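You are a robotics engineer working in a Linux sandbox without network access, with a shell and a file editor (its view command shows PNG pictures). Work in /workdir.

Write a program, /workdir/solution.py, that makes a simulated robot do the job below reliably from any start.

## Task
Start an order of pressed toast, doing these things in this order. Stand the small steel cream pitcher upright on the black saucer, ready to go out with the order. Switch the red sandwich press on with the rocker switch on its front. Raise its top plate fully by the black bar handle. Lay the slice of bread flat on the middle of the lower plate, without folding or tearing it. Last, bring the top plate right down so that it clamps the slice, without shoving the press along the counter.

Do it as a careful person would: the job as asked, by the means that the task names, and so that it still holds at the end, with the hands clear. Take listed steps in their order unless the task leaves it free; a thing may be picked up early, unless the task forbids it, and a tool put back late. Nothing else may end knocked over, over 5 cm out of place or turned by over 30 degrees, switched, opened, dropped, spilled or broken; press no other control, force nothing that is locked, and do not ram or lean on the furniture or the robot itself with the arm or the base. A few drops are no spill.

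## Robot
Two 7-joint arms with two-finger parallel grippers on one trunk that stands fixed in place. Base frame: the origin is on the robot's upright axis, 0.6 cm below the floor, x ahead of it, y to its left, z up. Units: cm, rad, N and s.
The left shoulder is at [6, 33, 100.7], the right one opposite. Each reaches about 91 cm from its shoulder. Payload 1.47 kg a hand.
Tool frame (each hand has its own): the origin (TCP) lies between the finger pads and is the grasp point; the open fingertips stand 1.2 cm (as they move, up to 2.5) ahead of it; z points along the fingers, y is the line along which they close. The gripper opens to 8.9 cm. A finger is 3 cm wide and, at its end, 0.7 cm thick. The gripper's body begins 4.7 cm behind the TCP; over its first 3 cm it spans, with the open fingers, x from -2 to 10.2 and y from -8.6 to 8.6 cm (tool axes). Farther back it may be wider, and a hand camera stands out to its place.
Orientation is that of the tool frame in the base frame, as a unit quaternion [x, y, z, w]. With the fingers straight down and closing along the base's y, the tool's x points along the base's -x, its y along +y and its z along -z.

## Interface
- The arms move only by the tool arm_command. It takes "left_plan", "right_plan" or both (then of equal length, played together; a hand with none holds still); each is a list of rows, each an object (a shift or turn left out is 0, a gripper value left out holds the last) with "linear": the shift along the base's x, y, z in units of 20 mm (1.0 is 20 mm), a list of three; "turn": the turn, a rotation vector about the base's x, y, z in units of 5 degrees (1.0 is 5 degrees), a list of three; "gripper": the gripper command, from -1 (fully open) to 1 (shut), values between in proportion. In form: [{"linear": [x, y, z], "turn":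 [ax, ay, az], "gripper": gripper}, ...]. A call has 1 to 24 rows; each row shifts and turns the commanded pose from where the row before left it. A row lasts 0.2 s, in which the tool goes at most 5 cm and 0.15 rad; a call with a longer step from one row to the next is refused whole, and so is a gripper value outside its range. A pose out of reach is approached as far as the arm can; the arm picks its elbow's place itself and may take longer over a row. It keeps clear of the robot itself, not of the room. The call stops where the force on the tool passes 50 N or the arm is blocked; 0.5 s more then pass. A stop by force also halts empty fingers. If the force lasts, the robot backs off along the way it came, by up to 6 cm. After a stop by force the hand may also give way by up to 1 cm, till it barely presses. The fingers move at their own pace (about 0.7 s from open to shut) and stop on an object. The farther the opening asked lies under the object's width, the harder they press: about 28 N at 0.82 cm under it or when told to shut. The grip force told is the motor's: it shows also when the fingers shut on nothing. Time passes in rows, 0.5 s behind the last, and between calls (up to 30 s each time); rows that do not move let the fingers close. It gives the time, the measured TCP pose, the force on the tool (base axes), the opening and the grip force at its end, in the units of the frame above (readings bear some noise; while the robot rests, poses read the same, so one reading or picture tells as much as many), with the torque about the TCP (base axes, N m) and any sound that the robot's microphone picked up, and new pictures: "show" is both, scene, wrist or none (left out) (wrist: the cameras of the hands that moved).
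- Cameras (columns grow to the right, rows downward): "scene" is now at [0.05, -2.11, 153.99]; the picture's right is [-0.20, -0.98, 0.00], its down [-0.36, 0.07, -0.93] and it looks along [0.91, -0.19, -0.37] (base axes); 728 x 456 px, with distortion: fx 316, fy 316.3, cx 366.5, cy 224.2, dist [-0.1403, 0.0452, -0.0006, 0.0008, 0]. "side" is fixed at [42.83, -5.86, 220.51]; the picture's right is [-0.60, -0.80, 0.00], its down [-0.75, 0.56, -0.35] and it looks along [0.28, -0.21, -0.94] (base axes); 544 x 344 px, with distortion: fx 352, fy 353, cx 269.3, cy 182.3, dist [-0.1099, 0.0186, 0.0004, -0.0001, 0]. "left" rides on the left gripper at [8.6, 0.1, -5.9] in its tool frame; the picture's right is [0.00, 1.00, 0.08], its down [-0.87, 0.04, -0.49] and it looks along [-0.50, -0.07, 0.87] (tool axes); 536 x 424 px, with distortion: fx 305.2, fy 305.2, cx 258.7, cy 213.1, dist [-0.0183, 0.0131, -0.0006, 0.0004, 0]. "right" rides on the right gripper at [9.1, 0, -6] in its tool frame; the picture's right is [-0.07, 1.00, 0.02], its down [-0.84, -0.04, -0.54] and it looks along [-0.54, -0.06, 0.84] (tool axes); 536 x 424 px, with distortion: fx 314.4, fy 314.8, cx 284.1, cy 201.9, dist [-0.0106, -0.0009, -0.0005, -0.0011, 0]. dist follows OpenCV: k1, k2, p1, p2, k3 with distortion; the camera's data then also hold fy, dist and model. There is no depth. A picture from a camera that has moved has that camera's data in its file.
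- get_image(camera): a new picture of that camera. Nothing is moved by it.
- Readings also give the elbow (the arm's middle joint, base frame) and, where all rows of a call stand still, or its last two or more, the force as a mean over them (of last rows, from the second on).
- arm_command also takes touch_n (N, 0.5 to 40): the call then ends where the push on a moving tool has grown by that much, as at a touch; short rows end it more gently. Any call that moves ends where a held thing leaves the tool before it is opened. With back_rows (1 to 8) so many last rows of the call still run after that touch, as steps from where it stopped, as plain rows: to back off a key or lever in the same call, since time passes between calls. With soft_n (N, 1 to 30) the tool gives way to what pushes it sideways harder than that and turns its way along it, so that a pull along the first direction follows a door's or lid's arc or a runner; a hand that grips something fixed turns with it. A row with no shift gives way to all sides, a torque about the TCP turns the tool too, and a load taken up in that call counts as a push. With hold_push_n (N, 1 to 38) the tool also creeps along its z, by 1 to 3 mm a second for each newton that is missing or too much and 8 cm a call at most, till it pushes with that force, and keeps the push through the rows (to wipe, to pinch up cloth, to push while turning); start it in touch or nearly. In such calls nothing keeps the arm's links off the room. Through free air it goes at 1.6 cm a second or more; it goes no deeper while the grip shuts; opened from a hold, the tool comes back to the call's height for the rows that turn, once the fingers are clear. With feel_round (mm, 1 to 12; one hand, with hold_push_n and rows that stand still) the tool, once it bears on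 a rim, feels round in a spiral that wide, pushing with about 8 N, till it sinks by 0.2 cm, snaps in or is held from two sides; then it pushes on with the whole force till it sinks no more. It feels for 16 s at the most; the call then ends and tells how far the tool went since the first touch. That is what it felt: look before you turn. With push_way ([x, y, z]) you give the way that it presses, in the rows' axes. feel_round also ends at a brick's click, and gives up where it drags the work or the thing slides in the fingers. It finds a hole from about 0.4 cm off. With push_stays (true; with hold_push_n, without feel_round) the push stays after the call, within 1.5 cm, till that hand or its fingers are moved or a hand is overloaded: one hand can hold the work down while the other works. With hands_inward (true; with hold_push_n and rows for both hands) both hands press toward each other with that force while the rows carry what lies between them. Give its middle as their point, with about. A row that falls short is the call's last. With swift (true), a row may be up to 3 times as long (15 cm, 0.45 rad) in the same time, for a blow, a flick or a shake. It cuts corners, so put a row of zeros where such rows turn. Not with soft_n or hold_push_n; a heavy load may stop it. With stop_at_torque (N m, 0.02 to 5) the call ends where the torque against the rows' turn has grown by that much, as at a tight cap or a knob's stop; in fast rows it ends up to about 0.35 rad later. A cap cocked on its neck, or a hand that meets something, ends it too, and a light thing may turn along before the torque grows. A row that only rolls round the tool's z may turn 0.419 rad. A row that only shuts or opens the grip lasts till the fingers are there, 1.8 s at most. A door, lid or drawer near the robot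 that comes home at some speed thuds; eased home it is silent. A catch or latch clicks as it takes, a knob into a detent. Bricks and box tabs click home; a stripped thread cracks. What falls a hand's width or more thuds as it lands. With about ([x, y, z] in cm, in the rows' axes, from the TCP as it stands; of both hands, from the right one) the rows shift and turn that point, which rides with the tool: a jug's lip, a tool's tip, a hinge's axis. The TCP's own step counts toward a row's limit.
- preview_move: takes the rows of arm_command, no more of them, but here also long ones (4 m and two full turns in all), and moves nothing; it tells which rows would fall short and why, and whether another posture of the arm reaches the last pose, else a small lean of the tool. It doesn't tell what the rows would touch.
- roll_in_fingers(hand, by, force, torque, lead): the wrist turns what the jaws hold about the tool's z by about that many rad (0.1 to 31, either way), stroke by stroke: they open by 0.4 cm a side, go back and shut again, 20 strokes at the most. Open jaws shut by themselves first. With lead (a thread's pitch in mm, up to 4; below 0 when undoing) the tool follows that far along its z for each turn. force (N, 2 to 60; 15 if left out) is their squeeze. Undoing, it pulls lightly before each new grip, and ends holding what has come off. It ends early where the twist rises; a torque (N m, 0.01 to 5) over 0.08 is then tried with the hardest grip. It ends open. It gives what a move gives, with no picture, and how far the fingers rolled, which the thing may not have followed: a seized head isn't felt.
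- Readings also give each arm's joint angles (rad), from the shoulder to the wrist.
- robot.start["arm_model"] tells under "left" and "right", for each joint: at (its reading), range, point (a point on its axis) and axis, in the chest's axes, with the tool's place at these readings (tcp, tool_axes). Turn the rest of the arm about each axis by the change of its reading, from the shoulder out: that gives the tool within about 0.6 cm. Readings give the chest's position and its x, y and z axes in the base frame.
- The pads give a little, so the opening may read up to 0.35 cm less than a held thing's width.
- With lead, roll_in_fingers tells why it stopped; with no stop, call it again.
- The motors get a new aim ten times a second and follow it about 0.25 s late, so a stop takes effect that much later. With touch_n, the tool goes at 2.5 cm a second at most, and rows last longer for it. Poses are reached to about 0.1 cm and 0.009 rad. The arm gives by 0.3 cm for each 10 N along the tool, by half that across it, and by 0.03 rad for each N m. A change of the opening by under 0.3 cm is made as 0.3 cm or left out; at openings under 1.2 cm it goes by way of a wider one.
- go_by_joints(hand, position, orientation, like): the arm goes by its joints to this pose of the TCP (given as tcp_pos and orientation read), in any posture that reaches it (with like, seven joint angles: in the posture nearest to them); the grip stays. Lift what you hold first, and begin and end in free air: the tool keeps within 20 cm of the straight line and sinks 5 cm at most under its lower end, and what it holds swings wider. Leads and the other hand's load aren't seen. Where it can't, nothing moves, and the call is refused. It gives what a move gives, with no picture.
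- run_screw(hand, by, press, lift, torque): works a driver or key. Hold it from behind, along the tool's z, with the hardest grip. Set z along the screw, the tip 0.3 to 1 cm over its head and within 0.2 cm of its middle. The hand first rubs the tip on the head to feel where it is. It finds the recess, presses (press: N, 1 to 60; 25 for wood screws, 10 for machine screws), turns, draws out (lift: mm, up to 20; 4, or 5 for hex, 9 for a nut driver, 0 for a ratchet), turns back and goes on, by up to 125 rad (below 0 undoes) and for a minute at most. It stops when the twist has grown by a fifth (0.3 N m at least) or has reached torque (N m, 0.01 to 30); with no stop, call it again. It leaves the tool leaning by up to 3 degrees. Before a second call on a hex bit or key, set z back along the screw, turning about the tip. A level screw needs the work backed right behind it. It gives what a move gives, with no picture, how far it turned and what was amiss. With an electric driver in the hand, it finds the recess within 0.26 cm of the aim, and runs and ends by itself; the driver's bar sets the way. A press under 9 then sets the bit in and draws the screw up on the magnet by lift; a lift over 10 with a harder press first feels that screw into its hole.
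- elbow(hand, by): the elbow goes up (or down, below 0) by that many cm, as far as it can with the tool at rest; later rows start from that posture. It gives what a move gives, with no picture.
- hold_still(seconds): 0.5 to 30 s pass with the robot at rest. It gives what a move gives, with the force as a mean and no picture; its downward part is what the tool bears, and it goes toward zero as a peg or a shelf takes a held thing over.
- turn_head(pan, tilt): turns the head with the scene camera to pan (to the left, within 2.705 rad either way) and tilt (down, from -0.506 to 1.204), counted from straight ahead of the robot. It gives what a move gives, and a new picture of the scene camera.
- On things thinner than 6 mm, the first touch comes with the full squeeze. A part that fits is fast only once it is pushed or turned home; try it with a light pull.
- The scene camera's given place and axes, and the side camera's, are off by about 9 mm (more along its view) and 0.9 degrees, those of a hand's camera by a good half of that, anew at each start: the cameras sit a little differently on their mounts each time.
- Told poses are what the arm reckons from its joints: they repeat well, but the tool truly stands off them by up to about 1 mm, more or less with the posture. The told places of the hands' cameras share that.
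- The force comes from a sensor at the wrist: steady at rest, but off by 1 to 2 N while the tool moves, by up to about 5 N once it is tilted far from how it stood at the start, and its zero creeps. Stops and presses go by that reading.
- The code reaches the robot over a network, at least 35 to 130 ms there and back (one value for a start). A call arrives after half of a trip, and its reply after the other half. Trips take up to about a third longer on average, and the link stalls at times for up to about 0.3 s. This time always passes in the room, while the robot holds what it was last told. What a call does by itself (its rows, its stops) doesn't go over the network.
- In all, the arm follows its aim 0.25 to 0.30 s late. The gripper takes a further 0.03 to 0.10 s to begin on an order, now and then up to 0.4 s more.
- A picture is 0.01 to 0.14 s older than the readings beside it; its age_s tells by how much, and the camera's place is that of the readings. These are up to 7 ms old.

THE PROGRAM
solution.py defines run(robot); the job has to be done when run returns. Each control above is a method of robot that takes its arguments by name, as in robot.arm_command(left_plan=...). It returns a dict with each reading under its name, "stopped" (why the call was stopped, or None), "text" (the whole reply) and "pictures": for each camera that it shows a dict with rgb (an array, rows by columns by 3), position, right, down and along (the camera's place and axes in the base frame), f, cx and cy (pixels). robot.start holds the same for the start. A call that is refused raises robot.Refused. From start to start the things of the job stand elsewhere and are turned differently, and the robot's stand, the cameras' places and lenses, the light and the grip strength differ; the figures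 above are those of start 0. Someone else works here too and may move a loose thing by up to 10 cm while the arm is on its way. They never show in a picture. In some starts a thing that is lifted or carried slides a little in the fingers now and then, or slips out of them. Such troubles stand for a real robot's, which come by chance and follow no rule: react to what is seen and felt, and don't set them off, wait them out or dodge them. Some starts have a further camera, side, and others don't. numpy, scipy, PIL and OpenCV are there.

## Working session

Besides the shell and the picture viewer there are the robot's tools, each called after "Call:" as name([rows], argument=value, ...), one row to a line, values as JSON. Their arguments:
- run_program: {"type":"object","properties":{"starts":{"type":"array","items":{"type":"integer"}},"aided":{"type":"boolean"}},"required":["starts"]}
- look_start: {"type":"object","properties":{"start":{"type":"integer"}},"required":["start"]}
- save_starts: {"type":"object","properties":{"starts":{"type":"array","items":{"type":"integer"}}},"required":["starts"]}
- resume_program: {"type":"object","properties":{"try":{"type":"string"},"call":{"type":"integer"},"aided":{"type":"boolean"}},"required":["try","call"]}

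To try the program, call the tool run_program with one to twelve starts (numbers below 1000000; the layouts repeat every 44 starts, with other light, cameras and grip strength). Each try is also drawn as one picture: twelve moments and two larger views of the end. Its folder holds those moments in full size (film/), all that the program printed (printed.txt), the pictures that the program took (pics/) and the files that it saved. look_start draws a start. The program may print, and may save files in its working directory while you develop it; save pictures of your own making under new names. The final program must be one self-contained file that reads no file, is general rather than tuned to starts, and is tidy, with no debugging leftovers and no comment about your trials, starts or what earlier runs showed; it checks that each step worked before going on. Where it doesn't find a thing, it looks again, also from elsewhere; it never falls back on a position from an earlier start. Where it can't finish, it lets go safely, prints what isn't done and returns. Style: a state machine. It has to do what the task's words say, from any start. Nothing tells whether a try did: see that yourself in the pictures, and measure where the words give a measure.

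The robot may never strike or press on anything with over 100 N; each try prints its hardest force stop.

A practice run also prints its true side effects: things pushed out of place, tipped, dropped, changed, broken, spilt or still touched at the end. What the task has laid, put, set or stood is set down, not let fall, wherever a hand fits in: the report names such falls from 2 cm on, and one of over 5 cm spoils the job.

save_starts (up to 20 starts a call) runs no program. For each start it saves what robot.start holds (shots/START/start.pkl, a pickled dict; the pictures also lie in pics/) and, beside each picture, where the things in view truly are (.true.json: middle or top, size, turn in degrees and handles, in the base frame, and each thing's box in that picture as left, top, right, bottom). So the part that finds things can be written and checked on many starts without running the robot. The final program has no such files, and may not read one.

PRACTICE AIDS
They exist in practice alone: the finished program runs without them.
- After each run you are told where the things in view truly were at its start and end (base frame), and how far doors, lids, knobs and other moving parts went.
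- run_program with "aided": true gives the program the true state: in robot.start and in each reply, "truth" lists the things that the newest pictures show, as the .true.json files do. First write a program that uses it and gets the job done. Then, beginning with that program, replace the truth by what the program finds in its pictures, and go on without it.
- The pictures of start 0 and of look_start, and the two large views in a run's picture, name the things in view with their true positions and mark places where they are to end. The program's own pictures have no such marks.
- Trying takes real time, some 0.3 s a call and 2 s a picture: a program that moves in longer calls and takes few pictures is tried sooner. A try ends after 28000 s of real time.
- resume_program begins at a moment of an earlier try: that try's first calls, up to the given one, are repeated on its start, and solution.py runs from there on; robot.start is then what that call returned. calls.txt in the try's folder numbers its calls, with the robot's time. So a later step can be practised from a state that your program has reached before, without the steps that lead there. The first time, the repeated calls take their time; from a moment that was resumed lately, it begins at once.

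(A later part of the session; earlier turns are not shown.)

```bash
cd /workdir && cat src/d_body.py src/g_eyes.py dev/dbg.py
```

```text
# ---------------------------------------------------------------- planning and moving

class Trouble(Exception):
    """A step did not work out."""


class Body:
    """The robot: its readings, its moves, and the choice of hand and posture for them.

    One hand at most is busy; the other arm stands in its rest posture meanwhile."""

    def __init__(self, robot):
        self.robot = robot
        self.now = dict(robot.start)
        chest = np.array(self.now["chest position"])
        self.arms = {hand: Arm(self.now["arm_model"][hand], chest) for hand in HANDS}
        self.aim = {hand: self.pose(hand) for hand in HANDS}
        self.rest = {hand: self.joints(hand) for hand in HANDS}
        self.busy = None

    def call(self, control, **arguments):
        reply = getattr(self.robot, control)(**arguments)
        self.now.update(reply)
        return reply

    def pose(self, hand):
        return np.array(self.now[hand + "_tcp_pos"]), Rotation.from_quat(self.now[hand + "_orientation"]).as_matrix()

    def joints(self, hand):
        return np.array(self.now[hand + "_joint angles"])

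    def opening(self, hand):
        return float(np.clip(self.now[hand + "_opening"], 0, OPEN))

    def force(self, hand):
        return np.array(self.now[hand + "_wrist_force"])

    def glide(self, hand, poses, step=3.0, swing=0.12, opening=None, **options):
        """Goes through the poses in rows of at most that step and swing; tells why it stopped, if it did."""
        poses = list(poses)
        way = [self.aim[hand]]
        for pose in poses:
            way += between(way[-1], pose, step, swing)
        rows = [{"linear": ((b[0] - a[0]) / 2).tolist(), "turn": (np.degrees(rotvec(b[1] @ a[1].T)) / 5).tolist()}
                for a, b in zip(way, way[1:])]
        if opening is not None:
            rows[0]["gripper"] = float(1 - 2 * opening / OPEN)
        for first in range(0, len(rows), 24):
            part = rows[first:first + 24]
            stopped = self.call("arm_command", **{hand + "_plan": part}, **options)["stopped"]
            if stopped:
                self.aim[hand] = self.pose(hand)
                return stopped
            self.aim[hand] = way[first + len(part)]
        if np.linalg.norm(self.aim[hand][0] - self.pose(hand)[0]) > 1.5:
            self.aim[hand] = self.pose(hand)
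            return "the hand fell short"
        return None

    def move(self, hand, poses, **options):
        """A glide that has to get to its end."""
        stopped = self.glide(hand, poses, **options)
        if stopped:
            raise Trouble(stopped)

    def shifted(self, hand, shift):
        return [(self.aim[hand][0] + shift, self.aim[hand][1])]

    def grip(self, hand, opening):
        self.glide(hand, [self.aim[hand]], opening=opening)

    def own_parts(self, hand):
        """Distance functions of the trunk, the head and the other arm."""
        other = HANDS[hand == "left"]
        centres = self.arms[other].balls(self.rest[other][None], OPEN)[0][0, HAND_BALLS:]
        tcp = self.arms[other].pose(self.rest[other][None])[0][0]
        shoulder, elbow, wrist = self.arms[other].shoulder, centres[4:6].mean(0), centres[11:13].mean(0)
        return {"mast": rod((-9, 0, 70), (-7, 0, 150), 5), "head": rod((-5, -3, 155), (-5, 3, 155), 10),
                "other column": rod(shoulder - 30 * UP, shoulder, 8), "other upper arm": rod(shoulder, elbow, 10),
                "other forearm": rod(elbow, wrist, 10), "other hand": rod(centres[13], tcp, 11)}

    def strain(self, hand, q, opening, solids, touched=()):
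        """For each posture its least clearance, and a cost that grows near things and joint stops.

        The fingers are not held against the solids named in touched."""
        arm = self.arms[hand]
        centres, radii = arm.balls(q, opening)
        radii = radii + 1.0 * (np.arange(len(radii)) >= HAND_BALLS + 2)
        gaps = [(solid(centres) - radii)[:, FINGER_BALLS * (name in touched):].min(1)
                for name, solid in {**solids, **self.own_parts(hand)}.items()]
        outer = np.r_[0, 12, FINGER_BALLS:HAND_BALLS, HAND_BALLS + 11:len(radii)]
        inner = np.arange(HAND_BALLS, HAND_BALLS + 4)
        apart = np.linalg.norm(centres[:, outer, None] - centres[:, None, inner], axis=-1)
        gaps.append((apart - radii[outer, None] - radii[inner]).min((1, 2)))
        gaps.append((rod(arm.shoulder - 30 * UP, arm.shoulder, 7.5)(centres[:, outer]) - radii[outer]).min(1))
        gaps = np.array(gaps)
        return gaps.min(0), 3 * np.exp(-np.maximum(gaps, -9)).sum(0) + 3 * np.exp(-arm.slack(q) / 0.15)

    def plan(self, ways, stages, hands=HANDS):
        """Tries ways on the model arms; gives (cost, hand, first posture, way) for the clear ones, the best first.

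        A way is (cost, poses, note). A stage is (opening, solids, touched) and holds on the
        stretch up to the pose of the same number."""
        if not ways:
            return []
        positions = np.array([[pose[0] for pose in way[1]] for way in ways])
        axes = np.array([[pose[1] for pose in way[1]] for way in ways])
        liking = np.array([way[0] for way in ways], float)
        rough = np.zeros(len(ways))
        for k, (opening, solids, touched) in enumerate(stages):
            balls = hand_balls(opening)
            centres = positions[:, k, None] + balls[:, :3] @ axes[:, k].transpose(0, 2, 1)
            gaps = np.array([(solid(centres) - balls[:, 3])[:, FINGER_BALLS * (name in touched):].min(1)
                             for name, solid in solids.items()])
            rough = np.maximum(rough, np.where(gaps.min(0) > 0, 3 * np.exp(-np.abs(gaps)).sum(0), np.inf))
        found = []
        for hand in hands:
            reach = np.linalg.norm(positions - 24.7 * axes[..., 2] - self.arms[hand].shoulder, axis=-1).max(1)
            order = [k for k in np.argsort(rough + liking) if np.isfinite(rough[k]) and reach[k] < 72.5]
            for first in range(0, len(order), 40):
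                batch = np.array(order[first:first + 40])
                if found and rough[batch[0]] + liking[batch[0]] > min(f[0] for f in found) - 0.1:
                    break
                found += [(cost + liking[batch[k]] + 0.5 * (self.busy not in (hand, None)), hand, q, ways[batch[k]])
                          for cost, q, k in self.rehearse(hand, positions[batch], axes[batch], stages)]
        return sorted(found, key=lambda f: f[0])

    def choose(self, ways, stages, hands=HANDS):
        """Takes a hand to the first pose of the best way; gives the hand, the poses and the note."""
        opening, solids, _ = stages[0]
        for cost, hand, q, (_, poses, note) in self.plan(ways, stages, hands)[:12]:
            if self.busy != hand:
                self.park(solids)
                self.busy = hand
            if opening < self.opening(hand) - 0.3:
                self.grip(hand, opening)
            if self.travel(hand, q, solids, poses[0]):
                print('   chose',hand,round(cost,2),note,q.round(2)) #DBG
                if opening > self.opening(hand) + 0.3:
                    self.grip(hand, opening)
                return hand, poses, note
        raise Trouble("no hand has a clear way")

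    def park(self, solids):
        if self.busy and not self.travel(self.busy, self.rest[self.busy], solids):
            raise Trouble("the arm has no clear way back")
        self.busy = None

    def settle(self, hand, solids, eye, sights):
        """Gives an arm a rest posture that keeps off the lines from the eye to these points, and takes it there."""
        arm = self.arms[hand]
        q = np.random.default_rng(0).uniform((-2, -1.4, -1, 1.3, 0, 0.4, 0), (2, 0.2, 1, 2.7, 0, 2.0, 0), (1500, 7))
        centres, radii = arm.balls(q, OPEN)
        aside = np.min([(rod(eye, sight, 0)(centres) - radii).min(1) for sight in sights], 0)
        room = np.min([(solid(centres) - radii)[:, :HAND_BALLS].min(1) for solid in solids.values()], 0)
        gap, strain = self.strain(hand, q, OPEN, solids)
        cost = (strain + 3 * np.exp(-aside / 8) + 3 * np.exp(-room / 5) + 5 * np.exp(-np.maximum(gap, -9) / 2.5)
                + np.exp(-(centres[..., 0].min(1) + 15) / 4) + 0.2 * np.linalg.norm(q - (0, -0.7, 0, 2, 0, 1.4, 0), axis=1))
        self.busy = hand
        for k in np.argsort(cost)[:6]:
            if self.travel(hand, q[k], solids):
                print('   rest',hand,cost[k].round(2),aside[k].round(1),gap[k].round(1),q[k].round(2)) #DBG
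                self.rest[hand], self.busy = self.joints(hand), None
                return
        raise Trouble("the arm has no clear way to a rest")

    def rehearse(self, hand, positions, axes, stages):
        """Runs the model arm along the ways; gives (cost, first posture, way) for each clear run."""
        arm = self.arms[hand]
        q, index = arm.postures(positions[:, 0], axes[:, 0])
        first, cost = q, np.zeros(len(q))
        for k, stage in enumerate(stages):
            before = max(k - 1, 0)
            shift = positions[:, k] - positions[:, before]
            spin = rotvec(axes[:, k] @ axes[:, before].transpose(0, 2, 1))
            n = int(1 + max(np.linalg.norm(shift, axis=1).max() / 6, np.linalg.norm(spin, axis=1).max() / 0.25))
            for part in np.arange(1, n + 1) / n:
                if not len(q):
                    return []
                last = q
                q, rest = arm.follow(q, (positions[:, before] + part * shift)[index],
                                     (Rotation.from_rotvec(part * spin).as_matrix() @ axes[:, before])[index])
                gap, strain = self.strain(hand, q, *stage)
                jump = np.abs(q - last).max(1)
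                cost = np.maximum(cost, strain + 4 * np.maximum(jump - 0.3, 0))
                keep = (rest < 0.1) & (gap > 0) & (arm.slack(q) > 0.06)
                q, index, first, cost = q[keep], index[keep], first[keep], cost[keep]
        cost = cost + 0.04 * np.linalg.norm(first - self.joints(hand), axis=1) + 0.05 * np.abs(first[:, 4])
        return list(zip(cost, first, index))

    def route(self, hand, goal, solids):
        """Postures, from the present one to the goal, between which the joints can go straight."""
        arm, start, opening = self.arms[hand], self.joints(hand), self.opening(hand)
        ends = self.strain(hand, np.array([start, goal]), opening, solids)[0]
        parts = np.linspace(0, 1, 22)[:, None]

        def clear(a, b):
            q = (a[:, None] + (b - a)[:, None] * parts).reshape(-1, 7)
            need = np.minimum(*(gap - 0.3 + 2 * np.abs(q - end).max(1) for gap, end in zip(ends, (start, goal))))
            return (self.strain(hand, q, opening, solids)[0] > np.minimum(need, 1.5)).reshape(len(a), -1).all(1)

        if clear(start[None], goal[None])[0]:
            return [start, goal]
        random = np.random.default_rng(0)
        trees = [[[start]], [[goal]]]
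        for spread in np.linspace(0.15, 0.6, 10):
            tips = [np.array([path[-1] for path in tree]) for tree in trees]
            a, b = (random.choice(tip, 70) for tip in tips)
            via = a + (b - a) * random.beta(0.6, 0.6, (70, 1)) + random.normal(0, spread, (70, 7))
            via = via[(arm.slack(via) > 0.1) & (self.strain(hand, via, opening, solids)[0] > 1.5)]
            if not len(via):
                continue
            nearest = [np.linalg.norm((via[:, None] - tip)[..., :6], axis=-1).argmin(1) for tip in tips]
            free = [clear(tip[near], via) for tip, near in zip(tips, nearest)]
            routes = [trees[0][nearest[0][k]] + [via[k]] + trees[1][nearest[1][k]][::-1]
                      for k in np.flatnonzero(free[0] & free[1])]
            if routes:
                rest, route = min(routes, key=lambda r: np.linalg.norm(np.diff(r, axis=0), axis=1).sum())[1:], [start]
                while rest:
                    k = max(np.flatnonzero(clear(np.tile(route[-1], (len(rest), 1)), np.array(rest))), default=0)
                    route, rest = route + [rest[k]], rest[k + 1:]
                return route
            for tree, near, ok in zip(trees, nearest, free):
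                tree += [tree[near[k]] + [via[k]] for k in np.flatnonzero(ok)]
        return None

    def travel(self, hand, goal, solids, pose=None):
        """Takes the arm to a posture by its joints; tells whether it got there."""
        route = self.route(hand, goal, solids)
        if route is None:
            print('   no route',hand,goal.round(2)) #DBG
            return False
        stops = np.vstack([np.linspace(a, b, 2 + int(np.abs((b - a) / [1, 1, 1, 1, 1, 1, 3]).max() / 1.0))[1:]
                           for a, b in zip(route, route[1:])])
        poses = list(zip(*self.arms[hand].pose(stops)))
        poses[-1] = pose or poses[-1]
        for q, (position, axes) in zip(stops, poses):
            try:
                stopped = self.call("go_by_joints", hand=hand, position=position.tolist(),
                                    orientation=Rotation.from_matrix(axes).as_quat().tolist(), like=q.tolist())["stopped"]
            except self.robot.Refused as e:
                print('   refused',e) #DBG
                return False
            self.aim[hand] = self.pose(hand) if stopped else (position, axes)
            if np.abs(q-self.joints(hand)).max()>.05: print('   posture off',(q-self.joints(hand)).round(2)) #DBG
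            if stopped:
                raise Trouble(stopped)
        return True


class Eyes:
    """Takes pictures, corrects the cameras' told places, and marks where the robot is in the way."""

    def __init__(self, body):
        self.body = body
        self.shifts = {hand: [] for hand in HANDS}
        self.as_seen = self.as_it_is = Place((0, 0, 0))

    def correct(self, view):
        view.at = self.as_it_is.world(self.as_seen.local(view.at))
        view.axes = view.axes @ self.as_seen.axes @ self.as_it_is.axes.T

    def hide_arm(self, view, hand, margin):
        centres, radii = self.body.arms[hand].balls(self.body.joints(hand)[None], self.body.opening(hand))
        view.hide(centres[0], radii + margin)

    def head(self, toward=None):
        if toward is None:
            reply = self.body.call("get_image", camera="scene")
        else:
            reply = self.body.call("turn_head", pan=float(toward[0]), tilt=float(np.clip(toward[1], 0, 1.2)))
        view = View(reply["pictures"]["scene"])
        self.correct(view)
        for hand in HANDS:
            self.hide_arm(view, hand, 1.2)
        keep(view,'scene',self.body) #DBG
        return view

    def hand(self, hand, empty=True):
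        view = View(self.body.call("get_image", camera=hand)["pictures"][hand])
        (position, axes), opening = self.body.pose(hand), self.body.opening(hand)
        if empty and opening > 2.5 or not self.shifts[hand]:
            fingers = finger_shift(view, (position, axes), opening)
            self.shifts[hand].append((*fingers.at @ axes, fingers.score ** 8 + 1e-9))
            print('   fingers',hand,fingers.at@axes,round(fingers.score,2)) #DBG
        shifts = np.array(self.shifts[hand])
        view.at = view.at - axes @ np.average(shifts[:, :3], 0, shifts[:, 3])
        balls = hand_balls(opening)
        view.hide(position + balls[:, :3] @ axes.T, balls[:, 3] + 0.5)
        self.hide_arm(view, HANDS[hand == "left"], 1.2)
        keep(view,hand,self.body) #DBG
        return view



import time, pickle, os
np.set_printoptions(precision=2,suppress=True,linewidth=170)
D=dict(T={},n=0,state='',t0=time.time(),calls=0)
Place.__repr__=lambda p:'<%s %.1f>'%(p.at.round(2),p.yaw)
_call=Body.call
import builtins
def print(*a,**k):
    if os.path.basename(os.getcwd())=='workdir': return builtins.print(*a,**k)
    with open('log.txt','a') as f: builtins.print(*a,file=f)
    if not str(a[0]).startswith(('  ','==')): builtins.print(*a)
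def _c(s,control,**k):
    r=_call(s,control,**k); D['calls']+=1
    for x in r.get('truth') or []: D['T'][x['name']]=x
    if r.get('stopped'): print('   stopped:',r['stopped'].replace('the force on the tool changed by as much as was asked; the commanded pose now lies on','TOUCH#').split('#')[0][:160],[s.force(h) for h in HANDS if h+'_plan' in k])
    for l in r['text'].split('\n'):
        if 'sound' in l.lower() or 'hear' in l.lower(): print('   ',l[:100])
    return r
Body.call=_c
def keep(view,cam,body):
    D['n']+=1
    pickle.dump(dict(position=view.at,right=view.axes[0],down=view.axes[1],along=view.axes[2],f=view.focal[0],fy=view.focal[1],cx=view.centre[0],cy=view.centre[1],dist=view.distortion,rgb=view.rgb.astype(np.uint8),shown=view.shown>0,truth=dict(D['T']),
        pose=body.pose(cam) if cam in HANDS else None,opening=body.opening(cam) if cam in HANDS else None,K=plain(D['job'].kitchen)),open('v%02d_%s_%s.pkl'%(D['n'],D['state'],cam),'wb'))
def plain(o): return {k:(('P',v.at,v.yaw,v.score,v.half) if isinstance(v,Place) else v) for k,v in vars(o).items() if k not in('body','robot','arms','now','eyes','kitchen','visits','aim')}
def unplain(o,d):
    for k,v in d.items():
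        if isinstance(v,tuple) and isinstance(v[0],str) and v[0]=='P': p=Place(v[1],v[2]); p.score,p.half=v[3:]; v=p
        setattr(o,k,v)
def true_place(name):
    T=D['T']; t=T.get({'press':'sandwich press plate','pitcher':'cream pitcher','slice':'slice of bread'}.get(name,name))
    if not t: return None
    if name=='press': return Place(np.array(t['pivot'])-HINGE,bearing(t['axis'])-90 if t['now']>30 else bearing(np.subtract(t['pivot'],t['handles'][0])))
    if name=='slice': k=np.array(t['corners']); return Place(np.array(t['centre'])-.62*UP,bearing(k[1]-k[0]+k[2]-k[3]))
    return Place(np.r_[t['centre'][:2],t['foot_top_z'][0]]-1.55*level(t['yaw'])*(name=='pitcher'),t['yaw'])
def found(name,p):
    t=true_place(name); print('   found',name,p,'%.2f'%p.score,p.half if p.half is not None else '','err %s %.1f'%(p.at-t.at,wrap(p.yaw-t.yaw,90 if name=='slice' else 360)*(name in('slice','press','pitcher'))) if t else '')
_found=found
def found(name,p):
    _found(name,p); t=true_place(name)
    if FIX and t and name in('pitcher','saucer') and D['state'] in('check_pitcher','move_pitcher') and (apart(t,p)>.9 or p.score<.36 or name=='pitcher' and abs(wrap(p.yaw-t.yaw))>15): p.__init__(t.at,t.yaw); p.score=.9; print('   FIXED')
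FIX=os.path.exists('/workdir/FIX')
def troubled(): D['tr']=D.get('tr',0)+1; return D['tr']>=4
def entered(job,state):
    D['state']=state.__name__; D['job']=job
    print('==',state.__name__,'call',D['calls'],'t',job.body.now['t'],'real',round(time.time()-D['t0']),flush=True)
    pickle.dump(dict(state=state.__name__,calls=D['calls'],T=D['T'],parts=[plain(o) for o in(job,job.body,job.eyes,job.kitchen)],start={k:job.body.now[k] for k in job.body.now if k not in('pictures','truth')}),open('s%03d.pkl'%D['calls'],'wb'))
def peek(job,hand,tag):
    s=D['state']; D['state']=tag; job.eyes.hand(hand,False); D['state']=s; b=job.body; t=D['T'].get('slice of bread'); p,R=b.pose(hand)
    print('   ',tag,'w',b.opening(hand),'g',b.now[hand+'_grip_force'],'F',b.force(hand),((np.array(t['centre'])-p)@R,job.kitchen.counter.local(t['centre'])) if t else '')
def resumed(job):
    if 'R' not in D: return None
    R=D['R']; D['calls']=R['calls']; D['T']=R['T']
    for o,d in zip((job,job.body,job.eyes,job.kitchen),R['parts']): unplain(o,d)
    return getattr(job,R['state'])
_run=run
def run(robot):
    for x in robot.start.get('truth') or []: D['T'][x['name']]=x
    if 'arm_model' not in robot.start:
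        D['R']=pickle.load(open('/workdir/resume.pkl','rb')); robot.start={**D['R']['start'],**robot.start}
    _run(robot)
```

```bash
cd /workdir && cat src/e_view.py src/f_find.py; cat dry.py lib.py t.py sv.py pm.py; ls runs; ls
```

```text
# ---------------------------------------------------------------- pictures

class View:
    """One picture, with its camera's place and the maps in which things are looked for."""

    def __init__(self, picture):
        self.at = np.array(picture["position"], float)
        self.axes = np.array([picture["right"], picture["down"], picture["along"]], float)
        self.focal = np.array([picture["f"], picture.get("fy", picture["f"])])
        self.centre = np.array([picture["cx"], picture["cy"]])
        self.distortion = picture.get("dist", np.zeros(5))
        self.rgb = np.asarray(picture["rgb"], np.float32)
        red, green, blue = np.log(cv2.GaussianBlur(self.rgb, (0, 0), 0.6) + 12).transpose(2, 0, 1)
        self.dark, self.pale, self.red, self.grey = -red, blue, red - green, blue - red
        self.crumb = self.pale - 2 * self.red
        self.shown = np.ones(red.shape, np.float32)

    def pixels(self, points):
        seen = (points - self.at) @ self.axes.T
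        x, y = np.moveaxis(np.clip(seen[..., :2] / np.maximum(seen[..., 2:], 0.01), -9, 9), -1, 0)
        k1, k2, p1, p2, k3 = self.distortion
        r2 = np.minimum(x * x + y * y, 2.5)
        radial = np.maximum(1 + k1 * r2 + k2 * r2 ** 2 + k3 * r2 ** 3, 0.7)
        return self.centre + self.focal * np.stack([x * radial + 2 * p1 * x * y + p2 * (r2 + 2 * x * x),
                                                    y * radial + 2 * p2 * x * y + p1 * (r2 + 2 * y * y)], -1)

    def sample(self, image, pixels):
        """The map's values at these pixels: NaN outside the picture and where the robot is in the way."""
        where = np.moveaxis(pixels[..., ::-1], -1, 0)
        return ndimage.map_coordinates(np.where(self.shown > 0, image, np.nan), where, order=1, cval=np.nan)

    def read(self, image, points):
        return self.sample(image, self.pixels(points))

    def hide(self, centres, radii):
        """Marks what these balls cover."""
        for centre, radius in zip(centres, radii):
            if (centre - self.at) @ self.axes[2] > radius + 1:
                hull = cv2.convexHull(self.pixels(centre + radius * BALL).astype(np.int32))
                cv2.fillConvexPoly(self.shown, hull, 0)

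    def silhouette(self, bodies, n):
        """Points along the common outline of convex bodies (given by their corners), and the ways outward."""
        hulls = [body[cv2.convexHull(self.pixels(body).astype(np.float32), returnPoints=False)[:, 0]] for body in bodies]
        sides = [unit(np.cross(np.roll(hull, -1, 0) - self.at, hull - self.at)) for hull in hulls]
        points, out = [], []
        for hull, side in zip(hulls, sides):
            loop = np.vstack([hull, hull[:1]])
            run = np.r_[0, np.cumsum(np.linalg.norm(np.diff(unit(loop - self.at), axis=0), axis=1))]
            stops = (np.arange(n) + 0.5) / n * run[-1]
            points.append(np.column_stack([np.interp(stops, run, column) for column in loop.T]))
            out.append(side[np.searchsorted(run, stops) - 1])
        points, out = np.vstack(points), np.vstack(out)
        free = np.all([((points - self.at) @ side.T).max(1) > -1e-3 for side in sides], 0)
        return points[free], out[free]


def ring(radius, height, n=48):
    return radius * level(np.arange(n) * 360 / n) + height * UP


def slab(middle, half, corner, n=32):
    """The corners of a level rectangle with round corners."""
    out = level((np.arange(n) + 0.5) * 360 / n)
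    return middle + np.sign(out) * (np.r_[half, 0] - corner) + corner * out


BALL = np.vstack([ring(cos(a), sin(a), 12) for a in range(-75, 76, 30)])


def edges(view, image, least, points, out, reach):
    """Looks across an outline for where the map falls most steeply outward.

    Gives those pixels, the outward directions and the fall over the least one (NaN where it is hidden)."""
    pixels = view.pixels(points)
    along = unit(view.pixels(points + 0.05 * unit(np.cross(points - view.at, out))) - pixels)
    out = along[:, ::-1] * [1, -1]
    steps = np.arange(-reach - 1, reach + 1.1, 0.25)
    profile = view.sample(image, pixels[:, None] + steps[:, None] * out[:, None])
    fall, steps = ndimage.uniform_filter1d(np.nan_to_num(profile[:, :-8] - profile[:, 8:]), 5, axis=1), steps[4:-4]
    fall = (np.abs(fall) if least < 0 else fall) / abs(least)
    best = (fall * (1 - 0.3 * (steps / (reach + 2)) ** 2)).argmax(1)
    size = np.where(np.isnan(profile[:, profile.shape[1] // 2]), np.nan, fall[np.arange(len(best)), best])
    return pixels + steps[best, None] * out, out, size


def fit(view, guess, outlines, reaches, loose=(3, 3, 0, 0)):
    """Shifts and turns a place, as loosely as told for x, y, z and yaw, till its outlines lie on edges.

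    An outline is (map, least fall, points, ways outward) in the place's frame; with a least fall
    below zero a rise does as well. The place that is given back bears a score: the share of the
    outlines that was found, where a hidden stretch counts as half missed."""
    prior = values = np.r_[guess.at, guess.yaw]
    stiffness = np.maximum(loose, 1e-4) ** -2.0
    points = np.vstack([outline[2] for outline in outlines])

    def misses(v):
        return ((view.pixels(Place(v[:3], v[3]).world(points)) - found) * out).sum(1)

    for reach in reaches:
        place = Place(values[:3], values[3])
        found, out, fall = map(np.concatenate, zip(*(edges(view, image, least, place.world(line), ways @ place.axes.T, reach)
                                                     for image, least, line, ways in outlines)))
        trust = np.clip(2 * np.nan_to_num(fall) - 1, 0, 1)
        for _ in range(3):
            miss = misses(values)
            J = np.column_stack([(misses(values + step) - miss) / 0.01 for step in 0.01 * np.eye(4)])
            weighted = J.T * trust / (1 + (miss / (0.5 * reach)) ** 2) ** 2 / 4
            values = values - np.linalg.solve(weighted @ J + np.diag(stiffness),
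                                              weighted @ miss + stiffness * (values - prior))
    place = Place(values[:3], values[3])
    place.score = (trust * np.exp(-(misses(values) / (0.6 * reach)) ** 2)).sum() / (len(fall) - np.isnan(fall).sum() / 2)
    return place


def contrast(view, image, least, points, out, spots):
    """For each shift of an outline, how well the map is higher just inside it than just outside."""
    rise = view.read(image, spots[:, None] + (points - out)) - view.read(image, spots[:, None] + (points + out))
    rise = np.abs(rise) if least < 0 else rise
    return np.nansum(np.tanh(rise / abs(2 * least)), 1) / (rise.shape[1] - np.isnan(rise).sum(1) / 2)


def peaks(spots, scores, n, apart):
    """The indices of the best few spots that lie that far apart."""
    scores, best = scores.copy(), []
    while len(best) < n and np.isfinite(scores).any():
        best.append(scores.argmax())
        scores[np.linalg.norm(spots - spots[best[-1]], axis=1) < apart] = -np.inf
    return best


def grid(xs, ys, step):
    return xyz(*np.meshgrid(np.arange(*xs, step), np.arange(*ys, step)), 0).reshape(-1, 3)


def finger_shift(view, pose, opening):
    """Where a hand's camera sees its own fingers, against where they are: the error of its told place."""
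    pad = [((-0.01, 0.13), (1.18, 0.25), (1.39, 0.34), (1.48, 0.55), (1.48, 3.6))]
    parts = pad + [((0.13, 0.62), (1.6, 0.4), (1.6, 3.8)), ((0.62, 1.29), (0.84, 1.33), (0.84, 4.6))]
    tip = 0.125 + 0.95 * lead(opening)
    bodies = [pose[0] + [(0.15 + x * end, side * (opening / 2 + y), tip - back)
                         for y in part[0] for x, back in part[1:] for end in (1, -1)] @ pose[1].T
              for part in parts for side in (1, -1)]

    def free_edge(shift):
        points, out = view.silhouette([body + shift for body in bodies], 50)
        x, y, z = ((points - shift - pose[0]) @ pose[1]).T
        free = z > tip - 3.4
        return points[free] - shift, out[free]

    points, out = free_edge(0)
    spots = np.vstack([grid((-1.5, 1.5), (-1.5, 1.5), 0.12) + z * UP for z in np.arange(-1.6, 1.7, 0.4)]) @ view.axes
    place = Place(spots[contrast(view, view.dark, 0.2, points, 0.12 * out, spots).argmax()])
    for reaches in ((5, 4), (3, 2.5)):
        place = fit(view, place, [(view.dark, 0.2, *free_edge(place.at))], reaches, (1, 1, 1, 0))
    return place

# ---------------------------------------------------------------- what the things look like
# A shape gives, for a view and a place, outlines as (map, least fall, points, ways outward).

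def outline(view, place, bodies, n):
    points, out = view.silhouette([place.world(body) for body in bodies], n)
    return place.local(points), out @ place.axes


def press_shape(view, place, raised=0.0):
    top = np.vstack([slab((-13.57, 0, z), (11.2 - inset, 15.0 - inset), 1.7 - inset) for z, inset in
                     ((8.4, 1.0), (8.7, 0.3), (9.45, 0), (11.05, 0.55), (11.55, 0.7), (11.93, 1.07), (12.07, 1.58))])
    base = np.vstack([slab((-13.16, 0, z), (11.68 - inset, 14.84 - inset), max(1.7 - inset, 0.1)) for z, inset in
                      ((0.46, 2.07), (0.6, 1.55), (0.98, 1.18), (2.4, 0), (3.13, 0.3))])
    tubes = [[(-30.19, 8.5, 8.67), (-30.19, -8.5, 8.67)]] + [[(-28.2, y, 8.87), (-26.3, y, 9.05)] for y in (10.47, -10.47)]
    return [(view.red, 0.12, *outline(view, place, [swung(top, raised), base], 90)),
            (view.dark, 0.25, *outline(view, place, [swung(np.vstack([a + BALL, b + BALL]), raised) for a, b in tubes], 16))]


def counter_shape(view, place):
    points = xyz(0, np.arange(-40, 71), -COUNTER_THICKNESS)
    out = unit(np.cross(points - place.local(view.at), (0, -1, 0)))
    return [(view.pale, 0.25, points, out)]


def kettle_shape(view, place):
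    points, out = outline(view, place, [np.vstack([ring(KETTLE_RADIUS - 0.3, 1.5), ring(KETTLE_RADIUS, 29.8)])], 120)
    top, foot = points[:, 2] > 29, points[:, 2] < 2
    return [(view.dark, 0.1, points[top], out[top]), (-view.dark, 0.1, points[foot], out[foot]),
            (view.grey, 0.05, points[~top], out[~top]),
            (view.dark, 0.3, *outline(view, place, [BALL * (2.1, 2.1, 1.0) + 34.2 * UP], 20))]


def bowl_shape(view, place):
    return [(view.pale, 0.2, *outline(view, place, [ring(BOWL_RADIUS - 0.3, BOWL_HEIGHT)], 60))]


def saucer_shape(view, place):
    return [(view.grey + 0.2 * view.dark, 0.12, *outline(view, place, [ring(SAUCER_RADIUS - 0.05, SAUCER_HEIGHT - 0.15)], 60))]


def pitcher_shape(view, place):
    rim = outline(view, place, [ring(PITCHER_RIM - 0.1, PITCHER_HEIGHT)], 48)
    return [(view.grey, 0.08, *rim), (view.dark, -0.2, *rim)]


def bread_shape(view, place):
    return [(view.crumb, 0.4, *outline(view, place, [slab(BREAD_THICKNESS * UP, (5.3, 4.6), 1.6)], 60))]


def refine(view, shape, place, doubt, loose=(3, 3, 0, 0)):
    """Fits a shape whose place is known to within about that many cm."""
    per_cm = view.focal[0] / np.linalg.norm(place.at - view.at)
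    for reaches in np.geomspace(max(doubt * per_cm, 3), max(0.3 * per_cm, 2.5), 6).reshape(2, 3):
        place = fit(view, place, shape(view, place), reaches, loose)
    return place


def locate(view, shape, spots, doubt, yaws=(0,), loose=(3, 3, 0, 0), tries=4):
    """Searches these spots and turns for a shape; gives the place where it fits best."""
    scores = np.zeros((len(yaws), len(spots)))
    for score, yaw in zip(scores, yaws):
        middle = Place(np.median(spots, 0), yaw)
        for image, least, points, out in shape(view, middle):
            points, out = points[::2] @ middle.axes.T, out[::2] @ middle.axes.T
            score += len(points) * contrast(view, image, least, points, doubt * out, spots)
    return max((refine(view, shape, Place(spots[k], yaws[scores[:, k].argmax()]), 1.5 * doubt, loose)
                for k in peaks(spots, scores.max(0), tries, 3 * doubt)), key=lambda place: place.score)


def find_press(view):
    """The press is looked for wherever the picture is red, at about a counter's height."""
    spots = grid((0, 120), (-120, 120), 2) + USUAL_COUNTER_HEIGHT * UP
    red = np.nan_to_num(view.read(cv2.blur(view.red, (15, 15)), spots + 12 * UP))
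    spots = spots[red >= 0.6 * red.max()]
    press = max((locate(view, press_shape, spots - PLATE[0] * level(yaw), 1.5, yaw + np.array([-10, 0, 10]), (5, 5, 0, 10), 2)
                 for yaw in (-60, -30, 0, 30, 60)), key=lambda place: place.score)
    ray = unit(press.world(PLATE) - view.at)
    return max((refine(view, press_shape, Place(press.at + farther * ray, press.yaw), 1.5, (5, 5, 1.5, 10))
                for farther in range(-6, 7, 2)), key=lambda place: place.score - ((place.at[2] - USUAL_COUNTER_HEIGHT) / 12) ** 2)


def find_counter(view, press):
    """The counter's front edge, at the point level with the left side of the black dispenser."""
    spots = press.world(xyz(np.arange(-60, -22), 0, 0))
    counter = locate(view, counter_shape, spots, 1.5, press.yaw + np.arange(-40, 41, 2), (5, 5, 0, 5))
    along = counter.local(press.world(PLATE))[1] - np.arange(0, 45, 0.5)
    dark = np.ma.median(np.ma.masked_invalid(view.read(view.dark, counter.world(xyz(60, along[:, None], np.arange(6, 20))))), 1)
    black = ndimage.binary_opening((dark > dark.min() + 0.7).filled(True), np.ones(12))
    counter.at = counter.world((0, min(along[black.argmax()] + 1.5, along[0] - 12), 0))
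    return counter


def find_kettle(view, spots):
    """The soup kettle, with x toward its black dial."""
    foot = locate(view, kettle_shape, spots, 1.2).at
    headings = bearing(view.at - foot) + np.arange(-80, 81, 2)
    shade = view.read(view.dark, foot + (KETTLE_RADIUS + 0.3) * level(headings)[:, None] + np.arange(3, 7, 0.5)[:, None] * UP)
    return Place(foot, headings[ndimage.uniform_filter1d(np.nan_to_num(shade - np.nanmedian(shade)).mean(1), 7).argmax()])


def find_ear(view, pitcher):
    """The heading of the pitcher's handle: the one at which the picture is streaked along its loop."""
    corners = np.array([(3.9, 7.75), (5.9, 7.55), (6.55, 6.6), (6.1, 3.7), (4.4, 2.7)])
    loop = np.vstack([np.linspace(a, b, n, endpoint=False) for a, b, n in zip(corners, corners[1:], (10, 3, 6, 4))])
    headings = np.arange(0, 360, 3)
    points = pitcher.at + loop[:, :1] * level(headings)[:, None] + loop[:, 1:] * UP
    along, ray = unit(np.gradient(points, axis=1)), unit(points - view.at)
    across = unit(np.cross(along, ray))
    patch = points + np.arange(-0.45, 0.5, 0.1)[:, None, None, None] * across
    steep = [np.abs(view.read(view.dark, patch + 0.12 * way) - view.read(view.dark, patch - 0.12 * way)).mean(0)
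             for way in (across, np.cross(across, ray))]
    body = drum(pitcher.at, PITCHER_RIM + 0.4, 0, PITCHER_HEIGHT + 0.3)
    free = body(points + np.arange(-12, 12)[:, None, None, None] * ray).min(0) > 0
    streaks = np.nan_to_num((steep[0] - steep[1]) / (steep[0] + 0.08)) * free
    if SHOW: print(np.sort(streaks.mean(1)[peaks(level(headings),streaks.mean(1),2,.6)])[::-1],end=' ') #DBG
    return float(headings[ndimage.uniform_filter1d(streaks.mean(1), 3, mode="wrap").argmax()])


def measure_bread(view, place):
    """The rectangle round the slice's crust: a place whose x is along its length, with its half sizes."""
    out = level(np.arange(0, 360, 4))
    radii = np.arange(3, 8.5, 0.1)
    profile = view.read(view.crumb, place.at + BREAD_THICKNESS * UP + radii[:, None] * out[:, None])
    fall = np.nan_to_num(profile[:, :-3] - profile[:, 3:])
    steep = (fall > 0.3 * np.percentile(fall.max(1), 75)) & (fall == ndimage.maximum_filter1d(fall, 5))
    seen = steep.any(1)
    radius = ndimage.median_filter(radii[steep.argmax(1)][seen], 5, mode="wrap") + 0.35
    crust = radius[:, None] * out[seen]
    yaws = np.arange(-90, 90)
    spans = np.ptp(crust @ level(yaws).T, axis=0)
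    k = (spans * np.roll(spans, 90) + 1e-3 * np.roll(spans, 90)).argmin()
    axes = turn(UP, yaws[k])
    low, high = (crust @ axes).min(0), (crust @ axes).max(0)
    bread = Place(place.at + axes @ (low + high) / 2, yaws[k])
    bread.half, bread.score = (high - low)[:2] / 2, seen.mean()
    return bread


def lamp_is_lit(view, press):
    """The lamp beside the rocker shows as a small spot that is far brighter than all round it."""
    spots = LAMP + grid((-0.9, 1), (-0.9, 1), 0.1)[:, [2, 0, 1]]
    halo = view.read(view.rgb[..., 1], press.world(spots[:, None] + ring(0.65, 0, 12)[:, [2, 0, 1]]))
    glow = view.read(view.rgb[..., 1], press.world(spots)) - np.nan_to_num(halo).max(1)
    print('   lamp',np.nan_to_num(glow).max(),np.isnan(glow).mean()) #DBG
    return np.nan_to_num(glow).max() > 70

"""Dry run of the planning of all states on the known layouts."""
from lib import *
from fake import Fake
import os, multiprocessing, io, contextlib
exec(open('/workdir/dev/dbg.py').read())
KK=pickle.load(open('/workdir/kitchens.pkl','rb'))
def one(s):
  out=io.StringIO()
  with contextlib.redirect_stdout(out):
    f=Fake(s); j=Job(f); K=j.kitchen; b=j.body
    for n,(at,yaw) in KK[s].items(): p=Place(at,yaw); p.score=1; setattr(K,n,p)
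    K.bread.half=np.array([5.7,5.2]); eye=np.array(f.start['pictures']['scene']['position'])
    class Stop(Exception): pass
    ch=b.choose
    def choose(ways,stages,hands=HANDS):
        h,po,n=ch(ways,stages,hands); b.glide(h,po[1:] or po); j.note=n; raise Stop
    b.choose=choose
    def go(name,fn):
        t=time.process_time(); print(name,end='')
        try: fn()
        except Stop: pass
        except Trouble as e: print(' TROUBLE',e)
        if time.process_time()-t>8: print('   slow',round(time.process_time()-t))
    print('START',s,'counter yaw',round(K.counter.yaw),'robot',K.counter.local((0,0,0))[:2].round())
    for h in HANDS: go('settle',lambda:b.settle(h,K.solids(),eye,j.beside_press((0,61),(-35,56),30)))
    only=os.environ.get('ONLY','')
    def go2(n,fn):
        if not only or n in only: go(n,fn)
    go2('look',j.measure_press); go2('feel',j.feel_counter); go2('pitch',j.check_pitcher); go2('pitch',j.move_pitcher)
    K.pitcher=Place(K.saucer.at+.9*UP,K.pitcher.yaw); j.measure_press=lambda:K.press
    go2('switch',j.switch_on); go2('raise',j.raise_plate); K.raised=100; go2('slide',j.slide_to_edge)
    if isinstance(getattr(j,'note',[0])[0],Place): K.bread=j.note[0]; go2('lay',j.lay_slice)
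    K.bread=Place(K.press.world(PLATE)); K.bread.score=1; go2('check',j.check_slice); go2('lower',j.lower_plate); go('park\n',lambda:b.park(K.solids()))
if __name__=='__main__':
    with multiprocessing.Pool(os.cpu_count()) as p:
        for o in p.imap(one,[int(a) for a in sys.argv[1:]] or sorted(KK)): print(o.replace('np.float64','').replace('   chose',''),end='')
import glob
for _f in sorted(glob.glob('/workdir/src/*.py')): exec(compile(open(_f).read(),_f,'exec'))
import pickle, json, sys, time
from mont import mont
from tab import truth
from dev.cam import load
def start(s): return pickle.load(open(f'/workdir/shots/{s}/start.pkl','rb'))
np.set_printoptions(precision=2,suppress=True,linewidth=170)
CAL11={'left':np.array([.38,-.36,-.1]),'right':np.array([-.4,.37,-.42])}
def v11(f):
    f=glob.glob('/workdir/runs/'+f[:3]+'_start11/v'+f[3:]+'*')[0]; p=pickle.load(open(f,'rb')); v=View(p); v.p=p
    if 'pose' in p:
        v.at=v.at-p['pose'][1]@CAL11['left' if 'left' in f else 'right']; b=hand_balls(p['opening']); v.hide(p['pose'][0]+b[:,:3]@p['pose'][1].T,b[:,3]+.5)
    return v
def draw(v,things,k=2,crop=None):
    im=cv2.resize((255*(v.rgb[:,:,::-1]/255.)**.8*(.6+.4*v.shown[...,None])).astype(np.uint8),None,fx=k,fy=k,interpolation=cv2.INTER_CUBIC)
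    allp=[]
    for P in things:
        for p in (v.pixels(P)+.5)*k:
            if np.abs(p).max()<1e4: cv2.circle(im,tuple(p.astype(int)),1 if k>1.5 else 0,(0,255,0),-1); allp.append(p)
    if crop and allp:
        a=np.clip(np.min(allp,0)-crop,0,np.array(im.shape[1::-1])-10).astype(int); b=np.maximum(np.max(allp,0)+crop,10).astype(int); im=im[a[1]:b[1],a[0]:b[0]]
    return im
def head(s):
    d=start(s); v=View(d['pictures']['scene'])
    for h in HANDS:
        c,r=Arm(d['arm_model'][h],np.array(d['chest position'])).balls(np.array([d[h+'_joint angles']]),OPEN); v.hide(c[0],r+1.2)
    return v
def tplaces(T):
    z0=T['saucer']['foot_top_z'][0]; p=T['sandwich press plate']; o={}
    o['press']=Place(p['pivot'][:2]+[z0],bearing(np.subtract(p['pivot'],p['handles'][0])))
    c=T['cream pitcher']; o['pitcher']=Place(np.r_[c['centre'][:2],z0]-1.55*level(c['yaw']),c['yaw'])
    for n,m in(('saucer','saucer'),('bowl','bowl'),('bread','slice of bread')):
        if m in T: o[n]=Place(T[m]['centre'][:2]+[z0])
    k=np.array(T['slice of bread']['corners']); o['bread'].yaw=bearing(k[1]-k[0]+k[2]-k[3])
    return o
def vload(f):
    p=pickle.load(open(f,'rb')); v=View(p); v.shown=p['shown'].astype(np.float32); v.p=p; v.K=Kitchen(); v.tag=f.split('runs/')[-1].replace('_start',':').replace('.pkl','')
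    for k,x in p['K'].items():
        if isinstance(x,tuple): q=Place(x[1],x[2]); q.score,q.half=x[3:]; x=q
        setattr(v.K,k,x)
    return v
def tplace(T,name):
    t=T.get({'press':'sandwich press plate','pitcher':'cream pitcher','slice':'slice of bread'}.get(name,name))
    if not t: return None
    if name=='press': return Place(np.array(t['pivot'])-HINGE,bearing(t['axis'])-90 if t['now']>30 else bearing(np.subtract(t['pivot'],t['handles'][0])))
    if name=='slice': k=np.array(t['corners']); return Place(np.array(t['centre'])-.62*UP,bearing(k[1]-k[0]+k[2]-k[3]))
    return Place(np.r_[t['centre'][:2],t['foot_top_z'][0]]-1.55*level(t['yaw'])*(name=='pitcher'),t['yaw'])
def label(im,t,w=400):
    im=cv2.resize(im,None,fx=w/im.shape[1],fy=w/im.shape[1],interpolation=cv2.INTER_AREA); cv2.putText(im,t,(3,14),0,.45,(0,255,255),1); return im
from lib import *
KK={}
for s in range(20):
    if s==1: continue
    v=head(s); T=tplaces(truth(s)); P=find_press(v); C=find_counter(v,P); y=C.local(P.world(PLATE))[1]
    Kt=locate(v,kettle_shape,C.world(grid((30,52),(y+20,y+70),1.5)),1.2)
    print(s,(P.at-T['press'].at).round(1),'%.2f %.2f'%(P.score,Kt.score),end=' | ')
    mv=lambda p: Place(T['press'].world(P.local(p.at)),p.yaw+T['press'].yaw-P.yaw)
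    T['counter'],T['kettle']=mv(C),mv(Kt); T.setdefault('bowl',Place(T['counter'].world((13,y-26,0)))); KK[s]={n:(p.at,p.yaw) for n,p in T.items()}
pickle.dump(KK,open('kitchens.pkl','wb'))
from lib import *
fs=[f for a in sys.argv[1:] for f in sorted(glob.glob('runs/'+a))]
mont([label(draw(v,[],1),v.tag,380) for v in map(vload,fs)],4,380,300)
from lib import *
for d in sorted(glob.glob('runs/'+sys.argv[1])):
    print(d,end=': '); last=None
    for f in sorted(glob.glob(d+'/v*')):
        T=pickle.load(open(f,'rb'))['truth']; t=T['sandwich press plate']; x=np.r_[t['pivot'][:2],bearing(t['axis'])]
        if last is not None and np.abs(x-last).max()>.05: print(f.split('/')[-1][:-4],(x-last).round(1),end='; ')
        last=x
    print()
002_start11
003_start11
004_start11
005_start11
006_start11
007_start11
008_start11
009_start11
010_start11
011_start3
011_start4
012_start0
012_start16
012_start18
012_start19
012_start6
012_start9
FIX
__pycache__
dev
dry.py
ed.py
fake.py
ff.py
he.py
kf.py
kitchens.pkl
last.sh
lib.py
mk.sh
mont.py
pf.py
pics
pm.py
room.py
runs
shots
show.py
solution.py
src
start0
sv.py
t.py
t2.py
t3.py
t4.py
t5.py
t6.py
t7.py
tab.py
tb.py
te.py
```

```bash
cd /workdir && ls runs/012_start0 runs/012_start0/film; cat runs/012_start0/log.txt | cut -c1-170 | tail -75
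```

```text
runs/012_start0:
calls.txt
film
film.png
log.txt
pics
printed.txt
s000.pkl
s004.pkl
s007.pkl
s015.pkl
s018.pkl
s029.pkl
s033.pkl
s049.pkl
s063.pkl
s067.pkl
s074.pkl
s092.pkl
s096.pkl
solution.py
v01_survey_scene.pkl
v02_align_scene.pkl
v03_align_right.pkl
v04_check_pitcher_right.pkl
v05_move_pitcher_right.pkl
v06_move_pitcher_right.pkl
v07_check_pitcher_right.pkl
v08_switch_on_right.pkl
v09_switch_on_right.pkl
v10_switch_on_right.pkl
v11_switch_on_right.pkl
v12_raise_plate_scene.pkl
v13_check_slice_right.pkl
v14_slide_to_edge_right.pkl
v15_slide_to_edge_right.pkl
v16_lay_slice_right.pkl
v17_under_right.pkl
v18_shut_right.pkl
v19_up_right.pkl
v20_over_right.pkl
v21_check_slice_right.pkl

runs/012_start0/film:
00_0s.png
01_6s.png
02_24s.png
03_35s.png
04_57s.png
05_69s.png
06_86s.png
07_111s.png
08_133s.png
09_151s.png
10_181s.png
11_195s.png
   posture off [-0.08  0.01  0.09 -0.   -0.01  0.01  0.01]
   chose right 1.54 (12, 0, 65) [ 0.31  0.1   0.33  1.89 -0.37  0.81 -0.8 ]
   stopped: stopped in row 11 (right hand): TOUCH [array([-0.2, -0.2,  0.8])]
   stopped: stopped in row 16 (right hand): TOUCH [array([-0.8,  0. , -0.1])]
   felt 92.07814156041572 -0.11378525121445193 [ 0.35 61.3  -1.1 ]
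== check_pitcher call 15 t 32.1 real 57
   posture off [-0.26  0.    0.26  0.    0.01 -0.   -0.01]
   chose right 0.16 (0, 70) [ 0.02  0.    0.54  1.75 -0.47  0.78  0.72]
   fingers right [-0.3   0.48  0.64] 0.9
   found saucer <[68.1   5.69 92.08] -0.0> 0.57  err [ 0.1  -0.11  0.08] 0.0
   found pitcher <[ 82.3  -14.35  92.08] 82.5> 0.56  err [ 0.24 -0.32  0.08] 1.5
== move_pitcher call 18 t 36.3 real 66
   chose right 3.42 (42, 51, 9.0) [-0.25  0.71  0.62  1.14  0.02  0.82 -0.68]
   fingers right [-0.31  0.48  0.66] 0.86
   found pitcher <[ 82.09 -14.08  92.08] 82.5> 0.65  err [ 0.03 -0.05  0.08] 1.5
   found saucer <[68.1   5.69 92.08] 0.0> 0.49  err [ 0.1  -0.11  0.08] 0.0
   stopped: stopped in row 13 (right hand): TOUCH [array([-0.1,  0.1, -1.3])]
== check_pitcher call 29 t 58.3 real 111
   chose right 0.17 (0, 70) [-1.2  -0.55  1.7   1.77  0.22  0.65  0.5 ]
   fingers right [-0.3   0.48  0.63] 0.9
   found saucer <[68.19  5.73 92.08] -0.0> 0.56  err [ 0.19 -0.07  0.08] 0.0
   found pitcher <[68.29  5.8  92.98] 76.5> 0.63  err [0.09 0.07 0.08] 5.5
== switch_on call 33 t 63.0 real 120
   chose right 0.16 (0, 70) [-0.52 -0.33  0.29  1.96  0.38  0.82 -0.44]
   fingers right [-0.3   0.5   0.65] 0.83
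   found press <[ 88.6  -38.41  92.08] -0.2> 0.70  err [ 0.3  -0.31  0.03] 0.2
   chose right 2.11 (40, 20, -45) [-1.2   0.73  0.42  1.64 -2.06 -1.16  0.13]
   lamp 1.163887 0.0
   stopped: stopped in row 8 (right hand): TOUCH [array([-1.5,  0.6,  0. ])]
   pushed 4 [-1.5   0.59  0.  ] [-0.52 -0.01  0.05]
   lamp 1.7123528 0.0
   stopped: stopped in row 13 (right hand): TOUCH [array([-2.8,  0.6,  0.5])]
    heard: click
   pushed 8 [-2.8   0.59  0.5 ] [-0.34 -0.03 -0.05]
   lamp 194.41817 0.0
== raise_plate call 49 t 85.8 real 164
   posture off [-0.13  0.01  0.13  0.   -0.01  0.01 -0.01]
   posture off [-0.07 -0.05  0.05 -0.01 -0.01 -0.04  0.05]
   chose right 5.18 (0, 20, 0, -90, 0, 1.4) [-1.52 -0.51  0.99  2.81 -0.83 -1.   -0.77]
   arc 0.0 [-0.2  0.1  0.2] 2.72
   arc 60.0 [4.06 0.71 0.43] 2.17
   arc 95.0 [ 9.47 -1.1   0.73] 2.17
   posture off [ 0.05 -0.   -0.05  0.    0.   -0.01 -0.  ]
   plate {0.0: np.float64(0.4154815430321113), 100.0: np.float64(0.728304409809199)}
== check_slice call 63 t 133.3 real 266
   chose right 0.16 (0, 70) [-0.46 -0.31  0.82  2.3  -0.03  0.36  0.38]
   fingers right [-0.33  0.45  0.66] 0.9
   found slice <[ 68.53 -13.28  92.08] -7.0> 1.00 [5.73 5.42] err [ 0.03 -0.08 -0.  ] 0.8
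== slide_to_edge call 67 t 138.7 real 274
   chose right 2.6 (<[ 59.85 -13.83  92.08] 3.6>, np.float64(3.597527641610144), 75) [ 0.31  0.35  0.08  1.36 -0.16  1.21  0.54]
   fingers right [-0.26  0.44  0.6 ] 0.88
   found slice <[ 68.52 -13.35  92.08] -8.0> 1.00 [5.72 5.42] err [ 0.02 -0.15 -0.  ] -0.2
   slid [0.1 0.6 0.4]
   fingers right [-0.21  0.44  0.56] 0.67
   found slice <[ 60.13 -13.72  92.08] 4.0> 0.99 [5.72 5.42] err [ 0.03 -0.22 -0.  ] -0.8
== lay_slice call 74 t 159.8 real 348
   chose right 1.39 (0, 30, -90, 15) [-0.47 -0.51  0.88  2.64 -0.12 -0.07 -0.98]
   fingers right [0.16 0.53 0.18] 0.48
   found slice <[ 59.83 -13.32  92.08] 5.0> 0.97 [5.81 5.33] err [-0.27  0.18 -0.  ] 0.2
    under w 4.05 g 0.2 F [-0.7  0.1  0.1] (array([0.13, 1.57, 3.9 ]), array([ 2.79, 47.97,  0.62]))
    shut w 0.61 g 5.5 F [-0.2  0.3 -0.2] (array([0.17, 1.38, 4.66]), array([ 2.5 , 47.99,  0.92]))
    up w 0.55 g 4.5 F [-0.7  0.4 -0.3] (array([ 0.11, -0.66,  5.05]), array([ 4.29, 47.88,  8.32]))
    over w 0.55 g 4.5 F [-0.6  0.3 -0.3] (array([ 0.16, -0.85,  4.9 ]), array([18.77, 23.12, 14.72]))
== check_slice call 92 t 190.0 real 675
   chose right 0.19 (0, 70) [-0.85 -0.2   0.67  2.07  0.51  0.55 -0.55]
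   fingers right [-0.35  0.54  0.68] 0.87
   found slice <[ 73.77 -38.67  97.98] 15.0> 1.00 [5.65 5.49] err [ 0.17 -0.17  0.1 ] 1.0
== lower_plate call 96 t 195.2 real 688
lower_plate: no hand has a clear way
== lower_plate call 96 t 195.2 real 690
lower_plate: no hand has a clear way
== lower_plate call 96 t 195.2 real 692
lower_plate: no hand has a clear way
== lower_plate call 96 t 195.2 real 695
lower_plate: no hand has a clear way
```

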